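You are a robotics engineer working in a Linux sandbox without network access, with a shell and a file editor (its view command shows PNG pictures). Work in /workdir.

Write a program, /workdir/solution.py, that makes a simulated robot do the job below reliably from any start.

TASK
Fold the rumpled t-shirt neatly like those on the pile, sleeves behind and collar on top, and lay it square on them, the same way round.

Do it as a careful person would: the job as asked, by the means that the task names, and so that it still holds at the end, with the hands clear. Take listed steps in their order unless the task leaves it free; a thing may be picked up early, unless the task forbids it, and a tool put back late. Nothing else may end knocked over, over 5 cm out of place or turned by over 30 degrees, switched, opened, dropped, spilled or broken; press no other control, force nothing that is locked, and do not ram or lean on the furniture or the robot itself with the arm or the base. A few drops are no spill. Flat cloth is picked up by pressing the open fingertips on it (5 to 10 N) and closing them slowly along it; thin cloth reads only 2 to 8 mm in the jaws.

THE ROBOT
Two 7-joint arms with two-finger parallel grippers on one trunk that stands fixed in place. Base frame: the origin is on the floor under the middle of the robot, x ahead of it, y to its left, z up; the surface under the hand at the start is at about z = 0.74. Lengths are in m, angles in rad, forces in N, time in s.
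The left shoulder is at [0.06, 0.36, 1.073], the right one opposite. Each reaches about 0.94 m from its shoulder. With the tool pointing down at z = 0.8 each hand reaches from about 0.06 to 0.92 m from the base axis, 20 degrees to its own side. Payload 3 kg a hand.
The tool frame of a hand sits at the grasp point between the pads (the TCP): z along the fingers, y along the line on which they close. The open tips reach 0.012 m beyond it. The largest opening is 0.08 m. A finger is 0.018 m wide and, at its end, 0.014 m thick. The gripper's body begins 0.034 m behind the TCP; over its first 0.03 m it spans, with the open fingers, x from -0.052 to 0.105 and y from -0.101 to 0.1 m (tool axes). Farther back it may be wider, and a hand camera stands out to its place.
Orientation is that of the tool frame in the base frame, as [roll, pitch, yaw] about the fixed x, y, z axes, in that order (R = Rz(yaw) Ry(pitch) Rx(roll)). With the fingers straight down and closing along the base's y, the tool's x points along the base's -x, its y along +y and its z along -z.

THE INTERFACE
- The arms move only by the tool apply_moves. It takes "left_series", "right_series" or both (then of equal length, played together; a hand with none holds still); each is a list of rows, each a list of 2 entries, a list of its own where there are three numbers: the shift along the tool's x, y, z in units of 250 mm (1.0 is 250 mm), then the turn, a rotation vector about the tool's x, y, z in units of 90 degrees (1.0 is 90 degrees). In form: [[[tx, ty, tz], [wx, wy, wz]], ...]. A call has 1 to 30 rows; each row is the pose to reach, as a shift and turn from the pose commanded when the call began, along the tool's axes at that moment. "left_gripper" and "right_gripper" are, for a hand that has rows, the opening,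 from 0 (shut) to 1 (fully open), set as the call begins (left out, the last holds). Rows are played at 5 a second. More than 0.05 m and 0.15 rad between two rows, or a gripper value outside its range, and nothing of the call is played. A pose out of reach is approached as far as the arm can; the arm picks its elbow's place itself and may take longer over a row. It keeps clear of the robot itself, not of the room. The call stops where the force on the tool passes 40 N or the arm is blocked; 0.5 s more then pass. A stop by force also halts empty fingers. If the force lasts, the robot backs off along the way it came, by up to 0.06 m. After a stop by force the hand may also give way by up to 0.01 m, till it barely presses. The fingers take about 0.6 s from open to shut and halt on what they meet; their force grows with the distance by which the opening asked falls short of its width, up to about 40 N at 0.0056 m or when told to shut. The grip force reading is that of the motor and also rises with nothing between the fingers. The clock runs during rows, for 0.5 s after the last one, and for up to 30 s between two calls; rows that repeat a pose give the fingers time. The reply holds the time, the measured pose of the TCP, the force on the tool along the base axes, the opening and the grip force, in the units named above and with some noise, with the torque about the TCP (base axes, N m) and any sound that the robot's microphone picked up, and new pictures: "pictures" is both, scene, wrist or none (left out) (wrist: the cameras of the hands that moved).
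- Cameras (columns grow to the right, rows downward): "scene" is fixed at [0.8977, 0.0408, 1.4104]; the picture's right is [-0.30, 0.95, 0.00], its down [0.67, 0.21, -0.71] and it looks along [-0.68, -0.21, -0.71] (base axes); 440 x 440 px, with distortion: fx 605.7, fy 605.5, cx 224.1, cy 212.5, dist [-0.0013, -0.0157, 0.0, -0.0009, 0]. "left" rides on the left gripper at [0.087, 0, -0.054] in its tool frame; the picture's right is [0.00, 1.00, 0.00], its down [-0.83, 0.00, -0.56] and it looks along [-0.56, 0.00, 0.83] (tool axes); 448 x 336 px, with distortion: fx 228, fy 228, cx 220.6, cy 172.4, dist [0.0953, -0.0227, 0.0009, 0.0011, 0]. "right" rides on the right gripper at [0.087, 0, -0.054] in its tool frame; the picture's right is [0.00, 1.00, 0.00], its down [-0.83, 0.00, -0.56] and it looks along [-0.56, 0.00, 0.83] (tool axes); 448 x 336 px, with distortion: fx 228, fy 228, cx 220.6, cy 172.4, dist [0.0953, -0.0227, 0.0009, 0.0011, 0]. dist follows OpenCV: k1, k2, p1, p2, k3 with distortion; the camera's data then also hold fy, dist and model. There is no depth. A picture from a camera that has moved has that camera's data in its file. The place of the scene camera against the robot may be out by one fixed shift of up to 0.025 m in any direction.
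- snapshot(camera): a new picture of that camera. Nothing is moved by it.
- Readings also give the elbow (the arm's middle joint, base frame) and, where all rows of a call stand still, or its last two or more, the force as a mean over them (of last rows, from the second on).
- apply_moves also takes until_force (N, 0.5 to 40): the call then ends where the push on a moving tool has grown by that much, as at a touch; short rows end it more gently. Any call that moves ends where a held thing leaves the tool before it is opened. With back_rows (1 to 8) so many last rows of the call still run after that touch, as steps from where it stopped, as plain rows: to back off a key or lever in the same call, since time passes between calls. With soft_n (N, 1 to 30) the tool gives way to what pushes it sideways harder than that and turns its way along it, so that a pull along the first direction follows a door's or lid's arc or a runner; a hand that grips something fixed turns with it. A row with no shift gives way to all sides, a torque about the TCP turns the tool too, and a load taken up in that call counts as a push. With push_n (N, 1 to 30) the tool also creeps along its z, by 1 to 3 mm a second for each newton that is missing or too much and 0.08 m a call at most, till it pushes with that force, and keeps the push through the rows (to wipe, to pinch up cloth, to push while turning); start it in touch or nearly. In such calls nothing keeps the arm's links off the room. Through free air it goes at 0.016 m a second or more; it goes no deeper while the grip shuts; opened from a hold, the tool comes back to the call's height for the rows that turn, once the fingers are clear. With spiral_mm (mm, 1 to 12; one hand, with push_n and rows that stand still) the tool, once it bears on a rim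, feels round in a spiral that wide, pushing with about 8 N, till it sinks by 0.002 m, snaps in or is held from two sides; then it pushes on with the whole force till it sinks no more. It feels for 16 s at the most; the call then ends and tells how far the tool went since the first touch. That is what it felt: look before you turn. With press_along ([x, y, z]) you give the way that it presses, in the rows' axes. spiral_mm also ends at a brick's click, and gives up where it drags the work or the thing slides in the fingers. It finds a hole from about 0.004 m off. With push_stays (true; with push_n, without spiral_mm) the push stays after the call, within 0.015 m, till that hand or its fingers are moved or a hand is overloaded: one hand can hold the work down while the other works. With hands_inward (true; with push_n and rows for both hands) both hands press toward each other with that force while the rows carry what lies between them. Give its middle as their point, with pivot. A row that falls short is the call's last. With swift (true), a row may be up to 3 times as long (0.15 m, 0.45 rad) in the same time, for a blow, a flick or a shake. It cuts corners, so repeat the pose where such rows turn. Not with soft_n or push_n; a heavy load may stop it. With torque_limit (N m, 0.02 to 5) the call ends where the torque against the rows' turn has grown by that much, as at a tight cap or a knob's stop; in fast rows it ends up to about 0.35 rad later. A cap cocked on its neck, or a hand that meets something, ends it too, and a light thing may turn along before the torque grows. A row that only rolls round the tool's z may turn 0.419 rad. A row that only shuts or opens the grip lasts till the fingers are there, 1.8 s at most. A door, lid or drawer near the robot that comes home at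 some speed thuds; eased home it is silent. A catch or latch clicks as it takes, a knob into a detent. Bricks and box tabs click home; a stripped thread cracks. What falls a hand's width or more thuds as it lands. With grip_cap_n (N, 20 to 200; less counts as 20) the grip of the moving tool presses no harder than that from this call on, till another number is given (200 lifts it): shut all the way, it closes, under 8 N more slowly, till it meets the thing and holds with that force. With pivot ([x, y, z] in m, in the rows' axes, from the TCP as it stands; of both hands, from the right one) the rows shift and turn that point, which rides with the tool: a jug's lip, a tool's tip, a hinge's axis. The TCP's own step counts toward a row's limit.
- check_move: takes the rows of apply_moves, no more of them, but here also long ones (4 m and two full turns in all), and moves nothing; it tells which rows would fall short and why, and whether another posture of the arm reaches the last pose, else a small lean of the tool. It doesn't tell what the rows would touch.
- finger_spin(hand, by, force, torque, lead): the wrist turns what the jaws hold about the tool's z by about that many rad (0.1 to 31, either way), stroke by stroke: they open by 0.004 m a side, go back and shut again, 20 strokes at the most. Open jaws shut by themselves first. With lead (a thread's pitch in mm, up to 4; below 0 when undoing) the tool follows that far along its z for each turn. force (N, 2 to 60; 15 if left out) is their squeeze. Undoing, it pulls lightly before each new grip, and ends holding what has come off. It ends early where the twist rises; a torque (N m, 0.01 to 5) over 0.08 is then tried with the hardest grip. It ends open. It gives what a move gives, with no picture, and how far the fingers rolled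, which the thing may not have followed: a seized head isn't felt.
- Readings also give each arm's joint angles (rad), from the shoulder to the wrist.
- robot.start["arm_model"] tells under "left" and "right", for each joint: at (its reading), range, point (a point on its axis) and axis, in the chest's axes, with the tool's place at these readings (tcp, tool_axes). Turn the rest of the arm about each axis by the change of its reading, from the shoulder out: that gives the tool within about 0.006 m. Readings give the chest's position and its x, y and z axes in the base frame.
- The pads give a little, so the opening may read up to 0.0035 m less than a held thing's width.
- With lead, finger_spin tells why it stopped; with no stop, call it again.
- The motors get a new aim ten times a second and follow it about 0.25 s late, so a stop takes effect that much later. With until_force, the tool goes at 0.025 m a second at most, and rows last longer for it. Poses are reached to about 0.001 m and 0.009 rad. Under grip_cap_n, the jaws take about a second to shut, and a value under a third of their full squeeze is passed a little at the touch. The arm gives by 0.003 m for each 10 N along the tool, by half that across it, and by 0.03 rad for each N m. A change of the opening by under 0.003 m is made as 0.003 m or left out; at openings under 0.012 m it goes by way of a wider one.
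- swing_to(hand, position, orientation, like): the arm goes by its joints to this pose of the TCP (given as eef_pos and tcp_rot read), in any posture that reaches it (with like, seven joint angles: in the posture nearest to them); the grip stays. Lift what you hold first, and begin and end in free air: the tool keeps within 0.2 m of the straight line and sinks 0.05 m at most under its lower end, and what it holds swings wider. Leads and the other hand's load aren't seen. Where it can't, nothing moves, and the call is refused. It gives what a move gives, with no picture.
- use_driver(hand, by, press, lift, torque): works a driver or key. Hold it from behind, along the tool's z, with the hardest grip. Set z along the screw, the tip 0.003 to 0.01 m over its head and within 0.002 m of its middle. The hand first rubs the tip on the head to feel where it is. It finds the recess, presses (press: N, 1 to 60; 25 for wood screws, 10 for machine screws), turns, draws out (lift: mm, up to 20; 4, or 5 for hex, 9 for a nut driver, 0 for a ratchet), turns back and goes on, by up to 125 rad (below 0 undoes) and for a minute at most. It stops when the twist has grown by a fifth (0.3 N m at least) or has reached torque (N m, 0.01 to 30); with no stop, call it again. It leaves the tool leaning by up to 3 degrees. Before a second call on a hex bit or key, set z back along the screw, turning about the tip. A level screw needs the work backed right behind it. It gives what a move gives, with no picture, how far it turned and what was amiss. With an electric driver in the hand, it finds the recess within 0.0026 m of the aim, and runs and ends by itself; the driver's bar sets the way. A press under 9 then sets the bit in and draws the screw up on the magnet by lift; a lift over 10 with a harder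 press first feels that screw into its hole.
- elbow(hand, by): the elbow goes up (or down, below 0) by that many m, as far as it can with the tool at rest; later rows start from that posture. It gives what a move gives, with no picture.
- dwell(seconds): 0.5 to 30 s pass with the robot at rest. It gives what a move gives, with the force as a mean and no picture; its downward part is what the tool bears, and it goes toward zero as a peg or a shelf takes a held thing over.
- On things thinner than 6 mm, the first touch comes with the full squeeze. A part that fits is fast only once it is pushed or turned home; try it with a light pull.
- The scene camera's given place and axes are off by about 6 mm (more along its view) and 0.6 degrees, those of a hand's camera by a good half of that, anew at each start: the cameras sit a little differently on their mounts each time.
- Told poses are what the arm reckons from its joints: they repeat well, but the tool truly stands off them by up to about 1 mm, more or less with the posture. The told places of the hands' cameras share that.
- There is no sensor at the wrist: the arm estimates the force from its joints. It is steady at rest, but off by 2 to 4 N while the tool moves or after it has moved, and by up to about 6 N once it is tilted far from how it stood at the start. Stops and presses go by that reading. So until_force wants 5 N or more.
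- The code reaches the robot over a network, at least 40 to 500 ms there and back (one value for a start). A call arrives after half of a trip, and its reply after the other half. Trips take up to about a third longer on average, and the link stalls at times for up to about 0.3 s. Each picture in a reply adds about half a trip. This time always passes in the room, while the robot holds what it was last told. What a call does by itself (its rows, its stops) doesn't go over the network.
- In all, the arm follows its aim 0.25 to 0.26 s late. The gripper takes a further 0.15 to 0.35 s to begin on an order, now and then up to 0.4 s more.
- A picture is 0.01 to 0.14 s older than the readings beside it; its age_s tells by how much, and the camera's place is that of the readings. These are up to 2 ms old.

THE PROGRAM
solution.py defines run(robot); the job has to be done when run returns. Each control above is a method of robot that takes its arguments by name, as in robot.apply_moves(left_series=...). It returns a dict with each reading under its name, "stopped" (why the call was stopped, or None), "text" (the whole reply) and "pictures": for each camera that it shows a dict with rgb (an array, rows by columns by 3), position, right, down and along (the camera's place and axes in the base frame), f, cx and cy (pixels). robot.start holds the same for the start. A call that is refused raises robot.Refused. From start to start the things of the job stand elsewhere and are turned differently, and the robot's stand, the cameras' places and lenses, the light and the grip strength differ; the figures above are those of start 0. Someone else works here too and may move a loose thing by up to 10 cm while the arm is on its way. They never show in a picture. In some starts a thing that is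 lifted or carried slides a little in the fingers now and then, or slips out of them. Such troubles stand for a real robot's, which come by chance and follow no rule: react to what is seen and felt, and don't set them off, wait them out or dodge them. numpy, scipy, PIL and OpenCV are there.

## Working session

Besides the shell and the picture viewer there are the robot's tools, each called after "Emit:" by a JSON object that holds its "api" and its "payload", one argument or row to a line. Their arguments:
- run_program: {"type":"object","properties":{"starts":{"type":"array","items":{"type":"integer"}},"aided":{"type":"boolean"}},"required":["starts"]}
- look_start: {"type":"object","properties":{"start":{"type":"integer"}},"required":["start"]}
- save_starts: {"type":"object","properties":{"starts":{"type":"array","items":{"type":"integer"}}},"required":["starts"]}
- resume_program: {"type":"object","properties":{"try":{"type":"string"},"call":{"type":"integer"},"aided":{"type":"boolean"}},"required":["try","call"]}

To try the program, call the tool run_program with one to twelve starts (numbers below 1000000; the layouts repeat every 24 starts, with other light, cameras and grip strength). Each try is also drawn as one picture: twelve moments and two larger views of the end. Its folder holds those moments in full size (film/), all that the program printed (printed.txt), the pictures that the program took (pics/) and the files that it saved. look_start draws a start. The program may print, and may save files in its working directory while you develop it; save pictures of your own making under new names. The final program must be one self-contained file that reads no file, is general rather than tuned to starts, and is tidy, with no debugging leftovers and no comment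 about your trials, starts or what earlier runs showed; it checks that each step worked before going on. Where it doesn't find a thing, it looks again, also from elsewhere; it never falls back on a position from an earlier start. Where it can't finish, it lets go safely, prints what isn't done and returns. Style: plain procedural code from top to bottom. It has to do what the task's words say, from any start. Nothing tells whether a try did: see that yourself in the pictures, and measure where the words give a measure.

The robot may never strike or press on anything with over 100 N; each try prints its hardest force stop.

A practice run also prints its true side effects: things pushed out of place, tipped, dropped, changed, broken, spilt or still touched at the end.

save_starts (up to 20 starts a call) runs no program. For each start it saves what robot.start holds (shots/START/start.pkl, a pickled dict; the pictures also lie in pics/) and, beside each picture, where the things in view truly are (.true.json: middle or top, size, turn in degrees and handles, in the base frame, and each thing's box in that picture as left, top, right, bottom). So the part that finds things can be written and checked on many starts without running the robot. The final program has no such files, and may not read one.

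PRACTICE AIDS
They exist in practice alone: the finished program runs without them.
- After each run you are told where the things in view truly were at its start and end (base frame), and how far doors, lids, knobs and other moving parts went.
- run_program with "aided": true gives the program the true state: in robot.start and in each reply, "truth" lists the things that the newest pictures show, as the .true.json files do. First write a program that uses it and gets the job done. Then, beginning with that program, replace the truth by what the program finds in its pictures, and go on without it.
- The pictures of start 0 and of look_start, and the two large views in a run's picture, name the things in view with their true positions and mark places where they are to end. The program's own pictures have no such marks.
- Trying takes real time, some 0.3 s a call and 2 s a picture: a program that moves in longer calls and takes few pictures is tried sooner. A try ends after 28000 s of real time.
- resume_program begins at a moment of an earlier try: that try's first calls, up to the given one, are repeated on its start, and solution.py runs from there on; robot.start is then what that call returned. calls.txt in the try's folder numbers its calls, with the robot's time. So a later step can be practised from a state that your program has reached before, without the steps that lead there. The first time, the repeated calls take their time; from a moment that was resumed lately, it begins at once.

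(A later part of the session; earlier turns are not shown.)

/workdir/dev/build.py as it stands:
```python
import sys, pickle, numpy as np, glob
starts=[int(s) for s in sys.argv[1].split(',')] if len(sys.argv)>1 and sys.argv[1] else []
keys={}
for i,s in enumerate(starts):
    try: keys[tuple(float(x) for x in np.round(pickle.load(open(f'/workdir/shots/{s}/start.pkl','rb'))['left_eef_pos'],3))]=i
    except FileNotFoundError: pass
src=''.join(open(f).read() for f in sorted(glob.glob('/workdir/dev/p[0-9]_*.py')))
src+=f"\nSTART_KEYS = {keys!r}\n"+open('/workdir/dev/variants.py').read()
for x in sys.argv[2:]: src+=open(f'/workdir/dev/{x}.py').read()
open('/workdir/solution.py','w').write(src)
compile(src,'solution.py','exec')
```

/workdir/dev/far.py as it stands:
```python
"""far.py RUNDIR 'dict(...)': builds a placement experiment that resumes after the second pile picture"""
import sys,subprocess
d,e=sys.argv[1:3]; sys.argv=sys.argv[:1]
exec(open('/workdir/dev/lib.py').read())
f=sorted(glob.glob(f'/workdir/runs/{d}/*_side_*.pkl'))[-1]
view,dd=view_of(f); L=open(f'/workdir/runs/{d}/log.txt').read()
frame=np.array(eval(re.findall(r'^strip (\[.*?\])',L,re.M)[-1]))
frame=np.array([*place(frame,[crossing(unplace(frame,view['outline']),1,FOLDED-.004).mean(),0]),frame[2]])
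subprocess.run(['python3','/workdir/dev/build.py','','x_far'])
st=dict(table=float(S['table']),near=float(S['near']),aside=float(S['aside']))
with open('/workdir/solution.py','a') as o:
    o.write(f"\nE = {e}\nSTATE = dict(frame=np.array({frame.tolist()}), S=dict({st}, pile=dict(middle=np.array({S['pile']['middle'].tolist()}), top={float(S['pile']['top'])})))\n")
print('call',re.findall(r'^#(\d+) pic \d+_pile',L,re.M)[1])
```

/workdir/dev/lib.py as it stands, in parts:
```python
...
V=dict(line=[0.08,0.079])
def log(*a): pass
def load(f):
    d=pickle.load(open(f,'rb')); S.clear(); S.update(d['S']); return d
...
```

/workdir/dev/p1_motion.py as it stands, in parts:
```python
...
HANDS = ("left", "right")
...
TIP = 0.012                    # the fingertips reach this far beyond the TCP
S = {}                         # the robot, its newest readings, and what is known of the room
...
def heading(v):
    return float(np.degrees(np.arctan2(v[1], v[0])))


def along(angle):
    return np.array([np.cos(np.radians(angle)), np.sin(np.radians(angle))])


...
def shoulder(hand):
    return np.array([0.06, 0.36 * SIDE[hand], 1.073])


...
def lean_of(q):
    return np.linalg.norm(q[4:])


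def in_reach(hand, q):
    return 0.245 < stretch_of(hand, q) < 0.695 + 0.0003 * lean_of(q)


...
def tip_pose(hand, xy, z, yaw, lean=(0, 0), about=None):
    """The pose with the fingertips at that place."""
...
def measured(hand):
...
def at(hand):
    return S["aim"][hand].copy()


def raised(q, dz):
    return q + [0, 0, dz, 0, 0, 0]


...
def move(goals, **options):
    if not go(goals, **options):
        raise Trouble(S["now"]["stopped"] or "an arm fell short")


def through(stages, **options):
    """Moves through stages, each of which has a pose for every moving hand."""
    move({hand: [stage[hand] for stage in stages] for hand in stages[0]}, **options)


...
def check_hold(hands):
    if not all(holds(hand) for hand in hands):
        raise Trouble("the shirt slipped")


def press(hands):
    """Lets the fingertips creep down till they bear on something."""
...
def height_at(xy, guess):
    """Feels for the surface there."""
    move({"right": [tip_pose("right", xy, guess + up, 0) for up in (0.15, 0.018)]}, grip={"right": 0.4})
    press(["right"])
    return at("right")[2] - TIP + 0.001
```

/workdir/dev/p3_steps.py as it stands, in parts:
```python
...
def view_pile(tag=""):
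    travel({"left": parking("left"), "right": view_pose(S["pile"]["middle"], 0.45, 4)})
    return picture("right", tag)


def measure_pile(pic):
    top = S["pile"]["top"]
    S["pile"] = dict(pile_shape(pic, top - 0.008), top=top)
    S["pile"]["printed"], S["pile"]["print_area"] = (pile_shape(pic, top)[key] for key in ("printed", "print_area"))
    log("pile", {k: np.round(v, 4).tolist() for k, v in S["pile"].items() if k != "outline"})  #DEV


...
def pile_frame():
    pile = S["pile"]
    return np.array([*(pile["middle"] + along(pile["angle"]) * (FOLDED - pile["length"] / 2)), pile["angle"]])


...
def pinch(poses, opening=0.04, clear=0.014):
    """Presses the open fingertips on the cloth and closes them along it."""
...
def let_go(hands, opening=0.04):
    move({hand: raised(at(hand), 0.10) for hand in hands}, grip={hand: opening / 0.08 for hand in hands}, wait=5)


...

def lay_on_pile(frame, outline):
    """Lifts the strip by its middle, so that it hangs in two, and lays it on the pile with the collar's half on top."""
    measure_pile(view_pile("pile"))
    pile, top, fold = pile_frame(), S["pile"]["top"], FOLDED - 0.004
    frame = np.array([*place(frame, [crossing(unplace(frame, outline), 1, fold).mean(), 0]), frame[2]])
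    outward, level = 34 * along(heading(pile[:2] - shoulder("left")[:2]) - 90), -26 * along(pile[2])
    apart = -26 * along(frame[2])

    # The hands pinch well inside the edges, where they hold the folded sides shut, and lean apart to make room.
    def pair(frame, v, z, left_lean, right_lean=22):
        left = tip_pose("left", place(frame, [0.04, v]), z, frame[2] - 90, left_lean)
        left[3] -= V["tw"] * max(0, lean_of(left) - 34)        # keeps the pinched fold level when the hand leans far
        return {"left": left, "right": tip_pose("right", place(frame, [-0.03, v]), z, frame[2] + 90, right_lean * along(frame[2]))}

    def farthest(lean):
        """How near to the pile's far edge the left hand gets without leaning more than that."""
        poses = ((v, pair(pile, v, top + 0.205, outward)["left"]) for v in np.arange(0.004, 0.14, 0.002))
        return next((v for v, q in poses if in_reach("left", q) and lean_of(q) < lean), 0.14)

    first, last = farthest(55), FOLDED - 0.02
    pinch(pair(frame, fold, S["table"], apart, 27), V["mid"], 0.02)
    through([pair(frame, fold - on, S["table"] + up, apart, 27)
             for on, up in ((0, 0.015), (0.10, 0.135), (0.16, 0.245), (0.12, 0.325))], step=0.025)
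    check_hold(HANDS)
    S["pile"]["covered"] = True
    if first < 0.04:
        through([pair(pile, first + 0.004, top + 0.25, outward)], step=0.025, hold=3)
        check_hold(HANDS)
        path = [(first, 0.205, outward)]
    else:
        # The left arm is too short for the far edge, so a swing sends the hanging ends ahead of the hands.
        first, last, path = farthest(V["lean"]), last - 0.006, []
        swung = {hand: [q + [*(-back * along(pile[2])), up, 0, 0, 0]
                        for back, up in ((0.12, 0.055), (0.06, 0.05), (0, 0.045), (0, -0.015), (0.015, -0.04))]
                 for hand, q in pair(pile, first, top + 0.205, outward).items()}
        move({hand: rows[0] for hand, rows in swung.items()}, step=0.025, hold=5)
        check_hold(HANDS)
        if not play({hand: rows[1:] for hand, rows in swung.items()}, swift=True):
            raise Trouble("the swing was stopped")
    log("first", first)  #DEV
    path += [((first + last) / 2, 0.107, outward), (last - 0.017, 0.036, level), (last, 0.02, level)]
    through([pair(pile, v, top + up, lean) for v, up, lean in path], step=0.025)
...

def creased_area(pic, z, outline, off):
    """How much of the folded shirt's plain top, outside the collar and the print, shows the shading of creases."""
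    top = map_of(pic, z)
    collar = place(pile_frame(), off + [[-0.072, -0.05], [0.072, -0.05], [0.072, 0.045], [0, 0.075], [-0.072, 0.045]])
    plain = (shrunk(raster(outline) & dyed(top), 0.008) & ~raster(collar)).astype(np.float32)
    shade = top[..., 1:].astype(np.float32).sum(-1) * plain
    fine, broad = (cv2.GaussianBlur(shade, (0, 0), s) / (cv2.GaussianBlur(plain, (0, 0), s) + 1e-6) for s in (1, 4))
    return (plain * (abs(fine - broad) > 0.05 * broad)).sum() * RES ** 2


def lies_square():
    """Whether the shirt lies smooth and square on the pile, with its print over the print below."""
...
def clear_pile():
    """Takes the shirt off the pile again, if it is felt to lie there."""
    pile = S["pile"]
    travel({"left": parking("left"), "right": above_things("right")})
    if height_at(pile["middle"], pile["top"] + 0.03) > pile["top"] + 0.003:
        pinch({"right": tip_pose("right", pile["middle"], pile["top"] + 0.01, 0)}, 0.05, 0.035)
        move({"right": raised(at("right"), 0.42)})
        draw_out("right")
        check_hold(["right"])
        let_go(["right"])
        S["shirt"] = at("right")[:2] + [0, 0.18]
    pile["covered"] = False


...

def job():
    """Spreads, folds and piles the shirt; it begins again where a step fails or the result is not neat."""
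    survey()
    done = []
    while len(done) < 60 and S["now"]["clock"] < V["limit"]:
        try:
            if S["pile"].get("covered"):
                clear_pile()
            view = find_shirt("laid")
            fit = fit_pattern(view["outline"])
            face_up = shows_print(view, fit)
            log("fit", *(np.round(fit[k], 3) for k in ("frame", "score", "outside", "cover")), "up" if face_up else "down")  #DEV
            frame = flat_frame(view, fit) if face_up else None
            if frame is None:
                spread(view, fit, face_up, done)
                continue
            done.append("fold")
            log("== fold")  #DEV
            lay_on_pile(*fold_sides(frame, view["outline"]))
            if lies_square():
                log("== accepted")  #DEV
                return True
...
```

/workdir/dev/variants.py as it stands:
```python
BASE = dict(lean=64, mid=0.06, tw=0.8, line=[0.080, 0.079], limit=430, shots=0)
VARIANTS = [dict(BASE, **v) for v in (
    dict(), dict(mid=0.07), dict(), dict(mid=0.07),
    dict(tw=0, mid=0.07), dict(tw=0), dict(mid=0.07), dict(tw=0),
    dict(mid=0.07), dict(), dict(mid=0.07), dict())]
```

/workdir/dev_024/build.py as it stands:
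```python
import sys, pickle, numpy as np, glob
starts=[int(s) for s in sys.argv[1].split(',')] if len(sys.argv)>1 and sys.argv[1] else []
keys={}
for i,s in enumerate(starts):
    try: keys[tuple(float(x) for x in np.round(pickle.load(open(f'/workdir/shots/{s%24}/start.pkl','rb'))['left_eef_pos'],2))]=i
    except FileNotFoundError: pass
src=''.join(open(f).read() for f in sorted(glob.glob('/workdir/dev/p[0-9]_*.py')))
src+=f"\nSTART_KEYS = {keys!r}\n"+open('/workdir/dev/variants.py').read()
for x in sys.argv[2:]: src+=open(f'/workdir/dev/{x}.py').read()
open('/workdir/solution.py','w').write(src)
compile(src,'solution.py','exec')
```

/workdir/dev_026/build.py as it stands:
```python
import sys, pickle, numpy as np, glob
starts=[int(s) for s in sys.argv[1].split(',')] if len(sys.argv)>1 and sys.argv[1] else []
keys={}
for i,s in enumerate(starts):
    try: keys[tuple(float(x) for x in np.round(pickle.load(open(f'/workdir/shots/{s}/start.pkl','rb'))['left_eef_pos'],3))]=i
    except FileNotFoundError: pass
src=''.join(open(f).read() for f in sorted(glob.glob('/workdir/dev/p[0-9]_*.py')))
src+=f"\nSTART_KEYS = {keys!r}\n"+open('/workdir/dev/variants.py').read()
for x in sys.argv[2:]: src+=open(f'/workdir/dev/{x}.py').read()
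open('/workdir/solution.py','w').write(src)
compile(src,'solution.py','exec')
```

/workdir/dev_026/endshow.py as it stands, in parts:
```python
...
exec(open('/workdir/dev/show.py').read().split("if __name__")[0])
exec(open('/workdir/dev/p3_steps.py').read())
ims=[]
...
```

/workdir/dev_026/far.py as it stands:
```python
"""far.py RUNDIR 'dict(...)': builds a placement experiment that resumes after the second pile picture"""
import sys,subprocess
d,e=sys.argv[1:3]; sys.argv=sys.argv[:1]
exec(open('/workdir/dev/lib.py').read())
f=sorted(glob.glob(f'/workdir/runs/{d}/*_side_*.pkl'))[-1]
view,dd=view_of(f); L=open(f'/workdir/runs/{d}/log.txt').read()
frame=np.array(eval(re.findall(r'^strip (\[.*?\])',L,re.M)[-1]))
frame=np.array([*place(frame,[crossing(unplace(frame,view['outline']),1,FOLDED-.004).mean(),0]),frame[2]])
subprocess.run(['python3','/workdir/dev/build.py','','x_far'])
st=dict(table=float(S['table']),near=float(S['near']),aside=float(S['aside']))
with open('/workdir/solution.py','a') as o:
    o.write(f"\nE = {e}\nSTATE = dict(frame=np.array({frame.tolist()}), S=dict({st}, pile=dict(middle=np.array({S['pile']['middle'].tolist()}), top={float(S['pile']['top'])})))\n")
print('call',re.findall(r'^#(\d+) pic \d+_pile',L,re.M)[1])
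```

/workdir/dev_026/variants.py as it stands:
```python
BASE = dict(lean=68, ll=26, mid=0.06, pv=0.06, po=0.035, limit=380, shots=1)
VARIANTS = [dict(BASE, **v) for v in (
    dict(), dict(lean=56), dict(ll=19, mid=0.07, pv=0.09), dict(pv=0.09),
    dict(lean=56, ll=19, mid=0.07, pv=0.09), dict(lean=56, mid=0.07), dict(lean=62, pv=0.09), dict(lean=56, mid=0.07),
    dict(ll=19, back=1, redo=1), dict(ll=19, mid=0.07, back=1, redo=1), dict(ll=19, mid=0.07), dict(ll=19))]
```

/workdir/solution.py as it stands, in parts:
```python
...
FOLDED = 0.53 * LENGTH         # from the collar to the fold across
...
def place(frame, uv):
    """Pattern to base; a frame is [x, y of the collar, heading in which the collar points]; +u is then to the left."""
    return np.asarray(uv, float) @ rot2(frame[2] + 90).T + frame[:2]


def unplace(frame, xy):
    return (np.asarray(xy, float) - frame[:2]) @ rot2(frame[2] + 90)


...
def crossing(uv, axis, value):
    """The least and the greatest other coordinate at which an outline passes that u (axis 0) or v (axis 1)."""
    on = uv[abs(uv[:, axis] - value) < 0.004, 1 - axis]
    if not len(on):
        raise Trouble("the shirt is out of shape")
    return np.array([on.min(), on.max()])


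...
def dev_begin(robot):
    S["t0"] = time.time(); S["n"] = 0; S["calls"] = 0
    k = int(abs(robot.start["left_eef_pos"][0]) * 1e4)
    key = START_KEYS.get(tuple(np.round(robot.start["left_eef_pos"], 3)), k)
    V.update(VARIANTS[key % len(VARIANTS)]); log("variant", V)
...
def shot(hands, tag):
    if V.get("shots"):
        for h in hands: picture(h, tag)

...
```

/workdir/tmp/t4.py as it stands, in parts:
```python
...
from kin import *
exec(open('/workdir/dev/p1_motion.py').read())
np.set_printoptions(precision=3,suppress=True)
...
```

```bash
cd /workdir; cp -r dev dev_033; python3 - <<'E'
import re
p='/workdir/dev/p3_steps.py'; s=open(p).read()
a=s.index('def lay_on_pile'); b=s.index('def creased_area')
new='''def lay_on_pile(frame, outline):
    """Lifts the strip by its middle, so that it hangs in two, and lays it on the pile with the collar's half on top."""
    measure_pile(view_pile("pile"))
    pile, top, fold, last = pile_frame(), S["pile"]["top"], FOLDED - 0.004, FOLDED - 0.02
    frame = np.array([*place(frame, [crossing(unplace(frame, outline), 1, fold).mean(), 0]), frame[2]])
    outward, level = 34 * along(heading(pile[:2] - shoulder("left")[:2]) - 90), -26 * along(pile[2])
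    apart = -V["ll"] * along(frame[2])

    def pair(frame, v, z, left_lean, right_lean=22, taut=V["taut"]):
        return {"left": tip_pose("left", place(frame, [grip + taut, v]), z, frame[2] - 90, left_lean),
                "right": tip_pose("right", place(frame, [V["ur"] - taut, v]), z, frame[2] + 90, right_lean * along(frame[2]))}

    # The hands pinch well inside the edges, where they hold the folded sides shut, and lean apart to make room.
    # The left one pinches farther out where its arm would be too short for the pile's far edge.
    for grip in (0.035, 0.045, 0.055, V["ul"]):
        poses = ((v, pair(pile, v, top + 0.205, outward)["left"]) for v in np.arange(0.004, 0.14, 0.002))
        first = next((v for v, q in poses if in_reach("left", q) and lean_of(q) < 68), 0.14)
        if first < 0.01:
            break
    log("first", first, "grip", grip)  #DEV
    pinch(pair(frame, fold, S["table"], apart, 27, 0), V["mid"], 0.02)
    through([pair(frame, fold - on, S["table"] + up, apart, 27)
             for on, up in ((0, 0.015), (0.10, 0.135), (0.16, 0.245), (0.12, 0.325))], step=0.025)
    check_hold(HANDS)
    shot(["scene"], "hang")  #DEV
    S["pile"]["covered"] = True
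    through([pair(pile, first + 0.004, top + 0.25, outward)], step=0.025, hold=3)
    check_hold(HANDS)
    path = ((first, 0.205, outward), ((first + last) / 2, 0.107, outward), (last - 0.017, 0.036, level), (last, 0.02, level))
    through([pair(pile, v, top + up, lean) for v, up, lean in path], step=0.025)
    let_go(HANDS, 0.036)


'''
s=s[:a]+new+s[b:]
s=s.replace('''    if height_at(pile["middle"], pile["top"] + 0.03) > pile["top"] + 0.003:
        pinch(''','''    if height_at(pile["middle"], pile["top"] + 0.03) > pile["top"] + 0.003:
        pinch(''')
open(p,'w').write(s)
p='/workdir/dev/p1_motion.py'; s=open(p).read()
s=s.replace('''    press(["right"])
    return at("right")[2] - TIP + 0.001''','''    press(["right"])
    height = at("right")[2] - TIP + 0.001
    move({"right": raised(at("right"), 0.1)})
    return height''')
open(p,'w').write(s)
open('/workdir/dev/variants.py','w').write('''BASE = dict(mid=0.06, ll=26, ul=0.06, ur=-0.033, taut=0.004, line=[0.082, 0.078], limit=430, shots=0, order=1)
VARIANTS = [BASE]
''')
open('/workdir/dev/x_far.py','w').write('''
def job():
    S.update(STATE["S"]); V.update(E); log("exp", E)
    lay_on_pile(STATE["frame"], STATE["outline"])
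    return lies_square()

def run(robot):
    S.update(robot=robot, now=robot.start, table=0.74, aside=0.0)
    S["aim"] = {hand: measured(hand) for hand in HANDS}
    dev_begin(robot)
    try: job()
    except Exception:
        import traceback; log(traceback.format_exc())
''')
s=open('/workdir/dev/far.py').read()
s=s.replace("frame=np.array([*place(frame,[crossing(unplace(frame,view['outline']),1,FOLDED-.004).mean(),0]),frame[2]])\n","")
s=s.replace("STATE = dict(frame=","STATE = dict(outline=np.array({np.round(view['outline'],4).tolist()}), frame=")
open('/workdir/dev/far.py','w').write(s)
E
cat dev/lib.py; python3 dev/far.py 026_start73 'dict(taut=0.005,shots=1)'; tail -c 600 solution.py
```

```text
import sys,glob,pickle,re
sys.path.insert(0,'/workdir/dev')
from mont import mont
exec(''.join(open(f'/workdir/dev/{f}').read() for f in ('p1_motion.py','p2_vision.py','p3_steps.py')))
V=dict(line=[0.08,0.079])
def log(*a): pass
def load(f):
    d=pickle.load(open(f,'rb')); S.clear(); S.update(d['S']); return d
def view_of(f):
    d=load(f); g=globals()
    g['travel']=lambda *a,**k:None; g['picture']=lambda *a,**k:d['pic']
    return look('left',[0.5,0]),d
call 95
8], [0.814, 0.018], [0.816, 0.018], [0.818, 0.018], [0.82, 0.018], [0.822, 0.02], [0.824, 0.02], [0.826, 0.02], [0.828, 0.022], [0.83, 0.024], [0.83, 0.026], [0.83, 0.028], [0.828, 0.03], [0.828, 0.032], [0.828, 0.034], [0.828, 0.036], [0.828, 0.038], [0.828, 0.04], [0.828, 0.042], [0.828, 0.044], [0.83, 0.046], [0.83, 0.048], [0.83, 0.05], [0.83, 0.052], [0.832, 0.054], [0.832, 0.056], [0.832, 0.058]]), frame=np.array([0.823, 0.11, 10.726]), S=dict({'table': 0.7414, 'near': 0.3659999999999999, 'aside': 0.02}, pile=dict(middle=np.array([0.5822113156318665, -0.4401414096355438]), top=0.7983)))
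```

Emit:
{"api": "resume_program", "payload": {
  "try": "026_start73",
  "call": 94,
  "aided": true
}}

```text
start 73: the program ran to its end; ended at 315 s after 17 calls; force stops 0; side effects: none; picture: runs/034_start73/film.png
truly, at the start (base frame, m): teal t-shirt middle [0.63, 0.047, 0.77], its own corners (two of the hem, then the upper outer ends) [[0.593, 0.047, 0.741], [0.585, 0.105, 0.742], [0.578, 0.064, 0.763], [0.662, 0.057, 0.741]], the middle of its top edge [0.642, 0.118, 0.743], 21% lying open; folded teal t-shirt middle [0.587, -0.442, 0.792], turned -90.0 degrees; folded teal t-shirt middle [0.6, -0.443, 0.771], turned -89.0 degrees; folded teal t-shirt middle [0.591, -0.44, 0.75], turned -91.0 degrees
truly, at the end (base frame, m): teal t-shirt middle [0.577, -0.441, 0.817], its own corners (two of the hem, then the upper outer ends) [[0.65, -0.407, 0.804], [0.649, -0.494, 0.811], [0.633, -0.404, 0.819], [0.636, -0.46, 0.824]], the middle of its top edge [0.669, -0.435, 0.804], 26% lying open; folded teal t-shirt middle [0.587, -0.442, 0.792], turned -90.0 degrees; folded teal t-shirt middle [0.591, -0.44, 0.75], turned -91.0 degrees
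```

```bash
cd /workdir; sed 's/ j\[[^]]*\]//g' runs/034_start73/log.txt | cut -c1-240; python3 dev/endshow.py 027,034 3 450 v; python3 - <<'E'
import pickle,cv2,glob,numpy as np
m=cv2.imread('/workdir/tmp/m.png')
f=glob.glob('/workdir/runs/034_start73/*hang*.pkl')[0]
im=pickle.load(open(f,'rb'))['pic']['rgb'][:,:,::-1]
im=cv2.resize(im,(m.shape[0],m.shape[0]))
cv2.imwrite('/workdir/tmp/m.png',np.hstack([m[:,:2*432],im]))
E
```

```text
variant {'mid': 0.06, 'll': 26, 'ul': 0.06, 'ur': -0.033, 'taut': 0.004, 'line': [0.082, 0.078], 'limit': 430, 'shots': 0, 'order': 1}
exp {'taut': 0.005, 'shots': 1}
#1 travel<view_pile t=269.5/1 | l [0.36, 0.439, 1.142] [-45, 0, 0] F[-0.3, 1.7, 0.0] w=0.08 g=0.1 | r [0.6, -0.44, 1.101] [0, 0, 30] F[1.5, 0.6, -0.2] w=0.0798 g=0.0
#2 pic 01_pile_r
pile {'middle': [0.5822, -0.4402], 'angle': 1.2189, 'width': 0.1777, 'length': 0.2139, 'printed': [0.5447, -0.4382], 'print_area': 0.0118, 'top': 0.7983}
first 0.044 grip 0.06
#3 swing_all<pinch t=273.1/6 | l [0.589, 0.135, 0.953] [-79, -25, -5] F[-0.5, 3.2, 2.0] w=0.08 g=0.2
#4 swing_all<pinch t=276.0/8 | r [0.608, 0.033, 0.952] [101, 27, 5] F[0.5, -1.8, -1.4] w=0.0798 g=0.2
#5 through<pinch t=277.5/9 | l [0.59, 0.136, 0.841] [-79, -26, -5] F[2.3, 0.9, 1.9] w=0.08 g=0.1 | r [0.609, 0.034, 0.843] [101, 27, 5] F[0.6, -1.4, -1.4] w=0.0798 g=0.0
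#6 pinch<lay_on_pile t=280.1/10 | l [0.589, 0.135, 0.841] [-79, -26, -5] F[1.9, 0.8, 2.3] w=0.08 g=0.0 | r [0.609, 0.034, 0.842] [101, 27, 5] F[-1.3, -1.3, -0.9] w=0.0798 g=0.2
#7 through<pinch t=281.8/15 | l [0.588, 0.144, 0.769] [-79, -26, -5] F[0.9, 1.0, 0.7] w=0.0599 g=0.0 | r [0.61, 0.025, 0.77] [101, 27, 5] F[-0.1, -0.6, -0.2] w=0.0598 g=0.0
#8 press<pinch t=283.8/25 | l [0.588, 0.14, 0.76] [-79, -26, -5] F[0.4, 2.0, 1.5] w=0.0599 g=0.1 | r [0.609, 0.031, 0.759] [101, 27, 5] F[0.6, -2.7, 6.8] w=0.0598 g=0.0
#9 press<pinch t=285.8/36 | l [0.589, 0.138, 0.758] [-79, -26, -5] F[-0.7, 2.9, 6.5] w=0.0599 g=0.2
#10 shut<pinch t=291.8/78 | l [0.589, 0.138, 0.757] [-79, -26, -5] F[-0.8, 0.9, 6.6] w=0.0049 g=27.2 | r [0.609, 0.032, 0.76] [101, 27, 5] F[1.1, 0.5, 6.3] w=0.0068 g=10.4
#11 through<lay_on_pile t=296.2/110 | l [0.705, 0.162, 1.075] [-79, -26, -5] F[4.2, -0.2, 0.0] w=0.0049 g=27.0 | r [0.728, 0.051, 1.072] [101, 26, 5] F[-0.6, -0.1, -2.8] w=0.0065 g=9.7
#12 pic 02_hang_s
#13 through<lay_on_pile t=302.4/156 | l [0.647, -0.366, 1.051] [-89, -49, -40] F[3.1, 0.2, -0.7] w=0.0047 g=26.5 | r [0.659, -0.48, 1.056] [91, 22, 1] F[0.1, 0.7, -1.0] w=0.0064 g=9.0
#14 through<lay_on_pile t=305.8/187 | l [0.495, -0.372, 0.827] [-89, -26, -1] F[3.4, 1.4, 5.1] w=0.0046 g=26.8 | r [0.498, -0.485, 0.828] [91, 22, 1] F[2.1, -0.4, 3.1] w=0.0065 g=9.6
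#15 let_go<lay_on_pile t=308.8/213 | l [0.494, -0.372, 0.926] [-89, -26, -1] F[2.1, 0.1, 1.0] w=0.0355 g=0.1 | r [0.498, -0.485, 0.927] [91, 22, 1] F[0.1, -0.6, -0.7] w=0.0365 g=0.0
#16 travel<view_pile t=314.5/219 | l [0.358, 0.439, 1.139] [-45, 0, 0] F[0.7, -1.6, 1.3] w=0.08 g=0.1 | r [0.602, -0.439, 1.098] [0, 0, 30] F[1.1, -1.0, 0.0] w=0.0798 g=0.1
#17 pic 03_end_r
end uv [-0.093  0.023] [0.102 0.228] print off [-0.002  0.011] 0.93 creased 23
027_start73/02_end_r [(-76, 216, 816), (-97, 25, 816), (104, 36, 808), (75, 210, 823)]
    []
034_start73/02_hang_s [(453, -7, 975), (463, -91, 875), (626, -68, 902), (603, 37, 882)]
034_start73/03_end_r [(-83, 221, 808), (-92, 24, 812), (99, 33, 808), (74, 219, 822)]
    []
```

View /workdir/tmp/m.png

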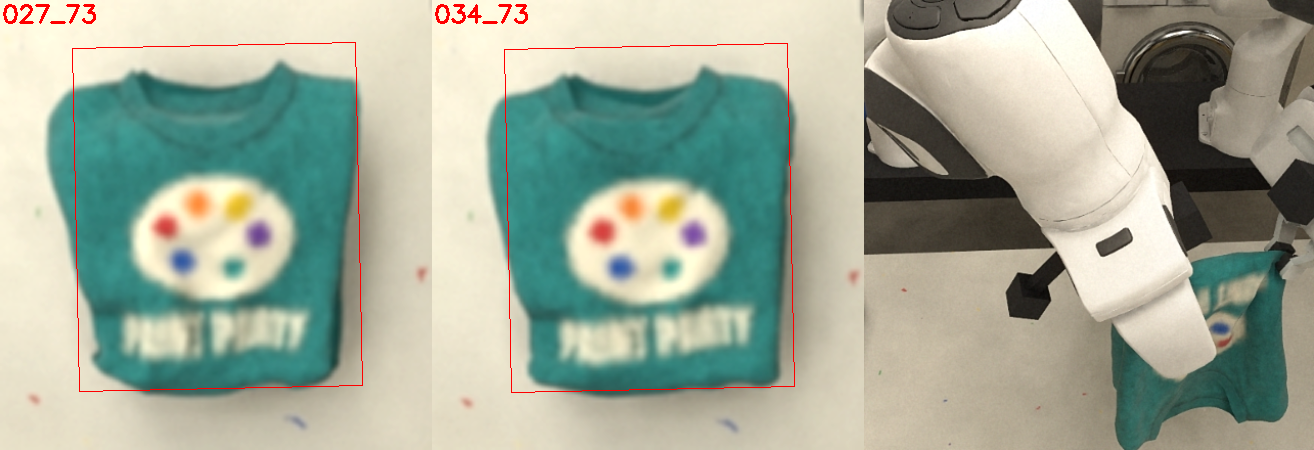

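```bash
cd /workdir; python3 dev/far.py 026_start73 'dict(taut=0.009)'
```

```text
call 95
```

Emit:
{"api": "resume_program", "payload": {
  "try": "026_start73",
  "call": 94,
  "aided": true
}}

```text
start 73: the program ran to its end; ended at 313 s after 15 calls; force stops 0; side effects: none; picture: runs/035_start73/film.png
truly, at the start (base frame, m): teal t-shirt middle [0.63, 0.047, 0.77], its own corners (two of the hem, then the upper outer ends) [[0.593, 0.047, 0.741], [0.585, 0.105, 0.742], [0.578, 0.064, 0.763], [0.662, 0.057, 0.741]], the middle of its top edge [0.642, 0.118, 0.743], 21% lying open; folded teal t-shirt middle [0.587, -0.442, 0.792], turned -90.0 degrees; folded teal t-shirt middle [0.6, -0.443, 0.771], turned -89.0 degrees; folded teal t-shirt middle [0.591, -0.44, 0.75], turned -91.0 degrees
truly, at the end (base frame, m): teal t-shirt middle [0.58, -0.443, 0.818], its own corners (two of the hem, then the upper outer ends) [[0.664, -0.394, 0.805], [0.656, -0.494, 0.81], [0.633, -0.408, 0.819], [0.637, -0.46, 0.828]], the middle of its top edge [0.671, -0.439, 0.806], 26% lying open; folded teal t-shirt middle [0.587, -0.442, 0.792], turned -90.0 degrees; folded teal t-shirt middle [0.6, -0.443, 0.771], turned -89.0 degrees; folded teal t-shirt middle [0.591, -0.44, 0.75], turned -91.0 degrees
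```

```bash
cd /workdir; python3 dev/far.py 026_start73 'dict(taut=0.007,ul=0.04,ur=-0.04)'; sed -i 's/for grip in (0.035, 0.045, 0.055, V\["ul"\])/for grip in (V["ul"],)/' solution.py; grep -n "for grip in" solution.py
```

```text
call 95
870:    for grip in (V["ul"],):
```

Emit:
{"api": "resume_program", "payload": {
  "try": "026_start73",
  "call": 94,
  "aided": true
}}

```text
start 73: the program ran to its end; ended at 316 s after 16 calls; force stops 0; side effects: none; picture: runs/036_start73/film.png
truly, at the start (base frame, m): teal t-shirt middle [0.63, 0.047, 0.77], its own corners (two of the hem, then the upper outer ends) [[0.593, 0.047, 0.741], [0.585, 0.105, 0.742], [0.578, 0.064, 0.763], [0.662, 0.057, 0.741]], the middle of its top edge [0.642, 0.118, 0.743], 21% lying open; folded teal t-shirt middle [0.587, -0.442, 0.792], turned -90.0 degrees; folded teal t-shirt middle [0.6, -0.443, 0.771], turned -89.0 degrees; folded teal t-shirt middle [0.591, -0.44, 0.75], turned -91.0 degrees
truly, at the end (base frame, m): teal t-shirt middle [0.565, -0.443, 0.819], its own corners (two of the hem, then the upper outer ends) [[0.637, -0.415, 0.806], [0.631, -0.487, 0.809], [0.608, -0.406, 0.817], [0.626, -0.465, 0.823]], the middle of its top edge [0.664, -0.449, 0.805], 27% lying open; folded teal t-shirt middle [0.587, -0.442, 0.792], turned -90.0 degrees; folded teal t-shirt middle [0.6, -0.443, 0.771], turned -89.0 degrees; folded teal t-shirt middle [0.591, -0.44, 0.75], turned -91.0 degrees
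```

```bash
cd /workdir; for r in 035 036; do sed 's/ j\[[^]]*\]//g' runs/${r}_start73/log.txt | grep 'first\|shut\|through<lay\|end uv\|Trou\|Err' | cut -c1-240; done; python3 dev/endshow.py 034,035,036 3 450 v
```

```text
first 0.038000000000000006 grip 0.06
#9 shut<pinch t=289.8/68 | l [0.589, 0.137, 0.757] [-79, -26, -5] F[-0.9, -1.1, 6.6] w=0.0046 g=27.6 | r [0.61, 0.032, 0.759] [101, 27, 5] F[-0.3, -1.0, 7.5] w=0.0072 g=12.1
#10 through<lay_on_pile t=294.3/100 | l [0.703, 0.166, 1.074] [-79, -25, -5] F[2.5, 0.2, 0.5] w=0.0046 g=27.3 | r [0.728, 0.047, 1.074] [100, 26, 5] F[0.2, 0.3, -1.0] w=0.0066 g=10.2
#11 through<lay_on_pile t=300.2/141 | l [0.653, -0.363, 1.048] [-89, -49, -41] F[1.8, -0.7, 0.3] w=0.0043 g=26.8 | r [0.662, -0.484, 1.058] [91, 22, 1] F[0.0, 0.0, -1.2] w=0.0066 g=10.4
#12 through<lay_on_pile t=303.6/169 | l [0.494, -0.368, 0.826] [-89, -26, -1] F[3.5, -0.6, 4.2] w=0.0043 g=26.5 | r [0.495, -0.489, 0.829] [91, 22, 0] F[2.1, -0.3, 2.2] w=0.0068 g=11.5
end uv [-0.099  0.025] [0.111 0.227] print off [-0.007  0.014] 0.96 creased 89
first 0.066 grip 0.04
#10 shut<pinch t=291.8/85 | l [0.593, 0.118, 0.759] [-79, -26, -5] F[0.5, 0.5, 7.4] w=0.0064 g=13.7 | r [0.61, 0.026, 0.759] [101, 27, 5] F[0.4, -0.9, 7.7] w=0.0072 g=10.6
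#11 through<lay_on_pile t=296.2/116 | l [0.71, 0.145, 1.073] [-79, -25, -5] F[4.6, 0.0, 0.1] w=0.0061 g=12.6 | r [0.73, 0.044, 1.071] [101, 26, 5] F[-0.5, 0.1, -2.8] w=0.0064 g=8.6
#12 through<lay_on_pile t=302.0/157 | l [0.627, -0.384, 1.049] [-89, -51, -40] F[1.3, -0.2, -0.5] w=0.0052 g=27.4 | r [0.637, -0.49, 1.056] [91, 22, 1] F[0.3, -0.1, -1.2] w=0.0064 g=8.7
#13 through<lay_on_pile t=305.3/187 | l [0.495, -0.389, 0.829] [-89, -30, -3] F[3.2, 0.4, 4.8] w=0.0049 g=27.0 | r [0.498, -0.494, 0.828] [91, 22, 0] F[3.2, 0.2, 3.5] w=0.0065 g=9.2
end uv [-0.099  0.023] [0.1   0.234] print off [-0.008  0.012] 0.88 creased 327
034_start73/02_hang_s [(453, -7, 975), (463, -91, 875), (626, -68, 902), (603, 37, 882)]
034_start73/03_end_r [(-83, 221, 808), (-92, 24, 812), (99, 33, 808), (74, 219, 822)]
    []
035_start73/02_end_r [(-91, 221, 808), (-99, 30, 818), (112, 45, 818), (70, 221, 817)]
    []
036_start73/02_end_r [(-82, 222, 806), (-101, 31, 813), (90, 42, 803), (71, 230, 817)]
    []
```

View /workdir/tmp/m.png

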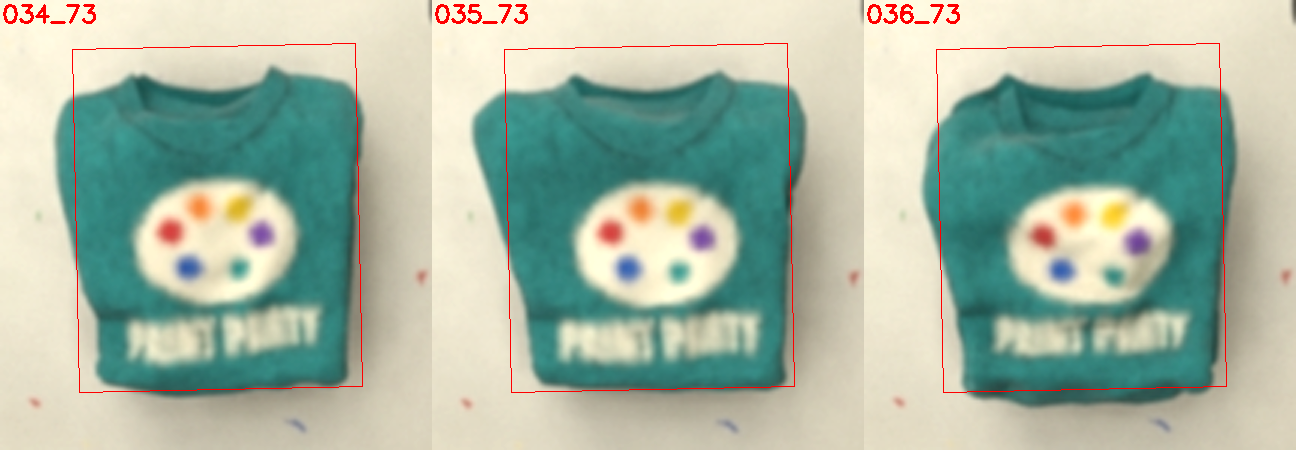

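```bash
cd /workdir; python3 - <<'E'
p='/workdir/dev/p3_steps.py'; s=open(p).read()
s=s.replace('''FOLDED - 0.004, FOLDED - 0.02
''','''FOLDED + 0.001, FOLDED - 0.017
''')
s=s.replace("top + 0.205, outward)[\"left\"]","top + 0.208, outward)[\"left\"]").replace("path = ((first, 0.205, outward), ((first + last) / 2, 0.107, outward)","path = ((first, 0.208, outward), ((first + last) / 2, 0.109, outward)")
s=s.replace("top + 0.25, outward)","top + 0.255, outward)").replace("(0.12, 0.325))]","(0.12, 0.33))]")
s=s.replace('for grip in (0.035, 0.045, 0.055, V["ul"]):','for grip in V["uls"]:')
open(p,'w').write(s)
s=open('/workdir/dev/x_far.py').read()
s=s.replace('''    lay_on_pile(''','''    if E.get("virtual"):
        S["pile"].update(middle=np.array([0.55, -0.10]), angle=0.0, length=0.215, width=0.18, top=S["table"], printed=np.array([0.512, -0.10]), print_area=0.0118)
        g = globals(); real = g["view_pile"]; g["measure_pile"] = lambda pic: None
        g["view_pile"] = lambda tag: real(tag) if tag == "end" else None
    lay_on_pile(''')
open('/workdir/dev/x_far.py','w').write(s)
s=open('/workdir/dev/variants.py').read().replace("ul=0.06","uls=(0.035,0.045,0.055,0.06)")
open('/workdir/dev/variants.py','w').write(s)
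E
python3 dev/far.py 026_start73 'dict(virtual=1,taut=0.004,uls=(0.035,),ur=-0.035)'
```

```text
call 95
```

Emit:
{"api": "resume_program", "payload": {
  "try": "026_start73",
  "call": 94,
  "aided": true
}}

```text
start 73: the program ran to its end; ended at 309 s after 14 calls; force stops 0; side effects: none; picture: runs/037_start73/film.png
truly, at the start (base frame, m): teal t-shirt middle [0.63, 0.047, 0.77], its own corners (two of the hem, then the upper outer ends) [[0.593, 0.047, 0.741], [0.585, 0.105, 0.742], [0.578, 0.064, 0.763], [0.662, 0.057, 0.741]], the middle of its top edge [0.642, 0.118, 0.743], 21% lying open; folded teal t-shirt middle [0.587, -0.442, 0.792], turned -90.0 degrees; folded teal t-shirt middle [0.6, -0.443, 0.771], turned -89.0 degrees; folded teal t-shirt middle [0.591, -0.44, 0.75], turned -91.0 degrees
truly, at the end (base frame, m): teal t-shirt middle [0.541, -0.1, 0.752], its own corners (two of the hem, then the upper outer ends) [[0.625, -0.043, 0.757], [0.628, -0.129, 0.748], [0.604, -0.072, 0.746], [0.614, -0.107, 0.752]], the middle of its top edge [0.647, -0.11, 0.742], 28% lying open
```

```bash
cd /workdir; python3 dev/far.py 026_start73 'dict(virtual=1,taut=0.003,uls=(0.047,),ur=-0.047)'
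```

```text
call 95
```

Emit:
{"api": "resume_program", "payload": {
  "try": "026_start73",
  "call": 94,
  "aided": true
}}

```text
start 73: the program ran to its end; ended at 309 s after 14 calls; force stops 0; side effects: none; picture: runs/038_start73/film.png
truly, at the start (base frame, m): teal t-shirt middle [0.63, 0.047, 0.77], its own corners (two of the hem, then the upper outer ends) [[0.593, 0.047, 0.741], [0.585, 0.105, 0.742], [0.578, 0.064, 0.763], [0.662, 0.057, 0.741]], the middle of its top edge [0.642, 0.118, 0.743], 21% lying open; folded teal t-shirt middle [0.587, -0.442, 0.792], turned -90.0 degrees; folded teal t-shirt middle [0.6, -0.443, 0.771], turned -89.0 degrees; folded teal t-shirt middle [0.591, -0.44, 0.75], turned -91.0 degrees
truly, at the end (base frame, m): teal t-shirt middle [0.54, -0.1, 0.753], its own corners (two of the hem, then the upper outer ends) [[0.623, -0.014, 0.743], [0.631, -0.16, 0.746], [0.611, -0.089, 0.744], [0.605, -0.112, 0.751]], the middle of its top edge [0.645, -0.1, 0.742], 29% lying open
```

```bash
cd /workdir; python3 dev/far.py 026_start73 'dict(taut=0.004)'
```

```text
call 95
```

Emit:
{"api": "resume_program", "payload": {
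  "try": "026_start73",
  "call": 94,
  "aided": true
}}

```text
start 73: the program ran to its end; ended at 315 s after 16 calls; force stops 0; side effects: none; picture: runs/039_start73/film.png
truly, at the start (base frame, m): teal t-shirt middle [0.63, 0.047, 0.77], its own corners (two of the hem, then the upper outer ends) [[0.593, 0.047, 0.741], [0.585, 0.105, 0.742], [0.578, 0.064, 0.763], [0.662, 0.057, 0.741]], the middle of its top edge [0.642, 0.118, 0.743], 21% lying open; folded teal t-shirt middle [0.587, -0.442, 0.792], turned -90.0 degrees; folded teal t-shirt middle [0.6, -0.443, 0.771], turned -89.0 degrees; folded teal t-shirt middle [0.591, -0.44, 0.75], turned -91.0 degrees
truly, at the end (base frame, m): teal t-shirt middle [0.568, -0.439, 0.817], its own corners (two of the hem, then the upper outer ends) [[0.641, -0.391, 0.806], [0.643, -0.478, 0.811], [0.628, -0.412, 0.809], [0.637, -0.455, 0.816]], the middle of its top edge [0.675, -0.437, 0.804], 28% lying open; folded teal t-shirt middle [0.587, -0.442, 0.792], turned -90.0 degrees; folded teal t-shirt middle [0.6, -0.443, 0.771], turned -89.0 degrees; folded teal t-shirt middle [0.591, -0.44, 0.75], turned -91.0 degrees
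```

```bash
cd /workdir; for r in 037 038 039; do sed 's/ j\[[^]]*\]//g' runs/${r}_start73/log.txt | grep 'first\|shut\|end uv\|Trou\|Err' | cut -c1-240; done; python3 dev/endshow.py 037,038,039 3 450 v
```

```text
first 0.004 grip 0.035
#8 shut<pinch t=289.8/73 | l [0.588, 0.112, 0.759] [-79, -26, -5] F[-1.8, 0.3, 7.3] w=0.0068 g=10.1 | r [0.604, 0.028, 0.76] [101, 27, 5] F[1.3, -1.2, 7.6] w=0.0079 g=12.4
end uv [-0.102  0.021] [0.114 0.231] print off [-0.008  0.016] 0.88 creased 133
first 0.004 grip 0.047
#8 shut<pinch t=289.8/78 | l [0.587, 0.123, 0.759] [-79, -26, -5] F[-0.2, 1.6, 7.5] w=0.0078 g=12.4 | r [0.608, 0.016, 0.759] [101, 27, 5] F[0.5, -0.6, 7.0] w=0.007 g=9.2
end uv [-0.11   0.021] [0.114 0.233] print off [-0.003  0.018] 0.91 creased 265
first 0.044 grip 0.06
#10 shut<pinch t=291.8/73 | l [0.584, 0.136, 0.757] [-79, -26, -5] F[-1.2, 0.5, 7.5] w=0.0062 g=12.4 | r [0.604, 0.031, 0.76] [101, 27, 5] F[-0.1, -1.6, 7.4] w=0.0074 g=11.5
end uv [-0.097  0.021] [0.113 0.237] print off [-0.004  0.016] 0.91 creased 67
037_start73/01_end_r [(-88, 224, 754), (-111, 28, 755), (114, 48, 762), (69, 229, 763)]
    []
038_start73/01_end_r [(-84, 223, 753), (-121, 37, 747), (115, 54, 758), (74, 223, 757)]
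    []
039_start73/02_end_r [(-83, 220, 831), (-97, 24, 816), (119, 54, 805), (70, 230, 812)]
    []
```

View /workdir/tmp/m.png

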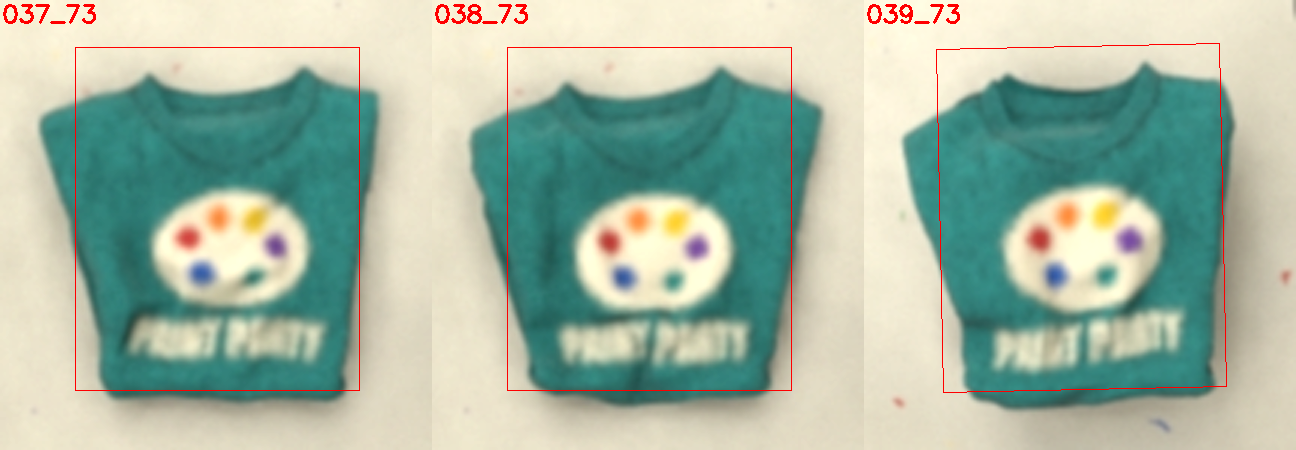

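```bash
cd /workdir; cat > tmp/t10.py <<'E'
import sys
runs=sys.argv[1].split(','); sys.argv=['x']
exec(open('/workdir/dev/lib.py').read())
for run in runs:
  for dd in sorted(glob.glob(f'/workdir/runs/{run}_*')):
    L=open(dd+'/log.txt').read()
    for f in sorted(glob.glob(dd+'/*_end_*.pkl'))[:1]:
        d=load(f); pf=pile_frame()
        for t in d['truth'] or []:
            if 'folded' not in t['name'] and 'shirt' in t['name']:
                out=[]
                for k,v in t.items():
                    if 'corner' in k or k=='handles':
                        if isinstance(v,dict):
                            for kk,vv in v.items(): out.append((kk[:12],np.round(unplace(pf,np.array(vv)[...,:2])*1000).astype(int).tolist()))
                        else: out.append((k[:12],np.round(unplace(pf,np.array(v)[...,:2])*1000).astype(int).tolist()))
                print(dd.split('/')[-1],re.findall(r"'mid': ([\d.]+)",L)[0],out,re.findall(r'^first ([\d.]{3,5})',L,re.M)[:1])
print(t)
E
python3 tmp/t10.py 026,027,033,034,035,036,037,038,039
```

```text
026_start114 0.07 [('corners', [[-95, 66], [100, 61], [76, 253], [-67, 261]]), ('own_corners', [[43, 78], [-39, 87], [45, 120], [-37, 112]])] ['0.072']
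026_start73 0.06 [('corners', [[-77, 237], [-98, 46], [108, 62], [77, 240]]), ('own_corners', [[44, 76], [-31, 83], [41, 110], [-28, 89]])] ['0.064']
026_start74 0.06 [('corners', [[-65, 274], [-96, 74], [82, 71], [83, 261]]), ('own_corners', [[13, 111], [-46, 104], [44, 134], [-24, 121]])] ['0.090']
026_start78 0.06 [('corners', [[-100, 37], [77, 6], [87, 223], [-69, 219]]), ('own_corners', [[10, 45], [-76, 47], [9, 60], [-35, 73]])] ['0.004']
026_start89 0.07 [('corners', [[-80, 231], [-87, 20], [106, 38], [82, 228]]), ('own_corners', [[42, 43], [-44, 44], [40, 78], [-33, 72]])] ['0.004']
026_start90 0.06 [('corners', [[-68, 230], [-77, 47], [113, 53], [76, 238]]), ('own_corners', [[47, 86], [-14, 75], [57, 97], [-28, 78]])] ['0.057']
026_start97 0.07 [('corners', [[-74, 262], [-89, 58], [83, 64], [86, 256]]), ('own_corners', [[1, 125], [-39, 118], [15, 107], [-39, 123]])] ['0.082']
026_start98 0.07 [('corners', [[-93, 70], [92, 65], [80, 267], [-83, 275]]), ('own_corners', [[40, 115], [-38, 102], [35, 128], [-1, 123]])] ['0.090']
027_start73 0.07 [('corners', [[-76, 216], [-97, 25], [104, 36], [75, 210]]), ('own_corners', [[30, 55], [-21, 49], [38, 73], [-22, 69]])] ['0.040']
033_start113 0.07 [('corners', [[-69, 236], [-89, 27], [89, 25], [78, 224]]), ('own_corners', [[11, 61], [-43, 61], [13, 64], [-40, 79]])] ['0.030']
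033_start119 0.06 [('corners', [[-85, 219], [-93, 14], [103, 39], [63, 230]]), ('own_corners', [[31, 103], [-37, 91], [34, 121], [-11, 75]])] ['0.094']
033_start121 0.06 [('corners', [[-97, 23], [75, 23], [72, 220], [-82, 219]]), ('own_corners', [[40, 55], [-61, 75], [12, 89], [-37, 91]])] ['0.088']
033_start122 0.07 [('corners', [[-82, 40], [101, 16], [89, 219], [-65, 231]]), ('own_corners', [[15, 85], [-51, 84], [24, 87], [-17, 96]])] ['0.086']
033_start138 0.07 [('corners', [[-77, 205], [-85, 36], [65, 42], [75, 221]]), ('own_corners', [[9, 115], [-76, 108], [-15, 99], [-28, 77]])] ['0.076']
033_start143 0.07 [('corners', [[-75, 214], [-96, 36], [94, 23], [74, 217]]), ('own_corners', [[11, 57], [-5, 98], [31, 71], [-32, 83]])] ['0.08']
033_start145 0.07 [('corners', [[-85, 215], [-83, 32], [78, 22], [73, 219]]), ('own_corners', [[23, 101], [-42, 103], [13, 121], [-20, 83]])] ['0.088']
033_start146 0.06 [('corners', [[-102, 43], [70, 27], [80, 204], [-60, 224]]), ('own_corners', [[-3, 95], [-60, 99], [24, 98], [-37, 90]])] ['0.088']
033_start85 0.06 [('corners', [[-72, 223], [-79, 13], [97, 24], [80, 222]]), ('own_corners', [[26, 40], [-82, 77], [44, 56], [-44, 79]])] ['0.004']
033_start96 0.06 [('corners', [[-83, 216], [-96, 27], [90, 23], [77, 220]]), ('own_corners', [[36, 40], [-49, 29], [34, 77], [-45, 86]])] ['0.004']
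034_start73 0.06 [('corners', [[-83, 221], [-92, 24], [99, 33], [74, 219]]), ('own_corners', [[32, 54], [-55, 56], [35, 70], [-21, 69]])] ['0.044']
035_start73 0.06 [('corners', [[-91, 221], [-99, 30], [112, 45], [70, 221]]), ('own_corners', [[44, 39], [-55, 49], [31, 71], [-21, 68]])] ['0.038']
036_start73 0.06 [('corners', [[-82, 222], [-101, 31], [90, 42], [71, 230]]), ('own_corners', [[24, 67], [-48, 74], [34, 96], [-26, 79]])] ['0.066']
037_start73 0.06 [('corners', [[-88, 224], [-111, 28], [114, 48], [69, 229]]), ('own_corners', [[57, 46], [-29, 43], [28, 67], [-7, 57]])] ['0.004']
038_start73 0.06 [('corners', [[-84, 223], [-121, 37], [115, 54], [74, 223]]), ('own_corners', [[86, 48], [-60, 40], [11, 60], [-12, 66]])] ['0.004']
039_start73 0.06 [('corners', [[-83, 220], [-97, 24], [119, 54], [70, 230]]), ('own_corners', [[48, 62], [-39, 62], [27, 76], [-16, 68]])] ['0.044']
{'name': 'folded teal t-shirt', 'centre': [0.591, -0.44, 0.75], 'size': [0.189, 0.229, 0.021], 'yaw': -91.0, 'tilt': 0, 'foot_top_z': [0.738, 0.762]}
```

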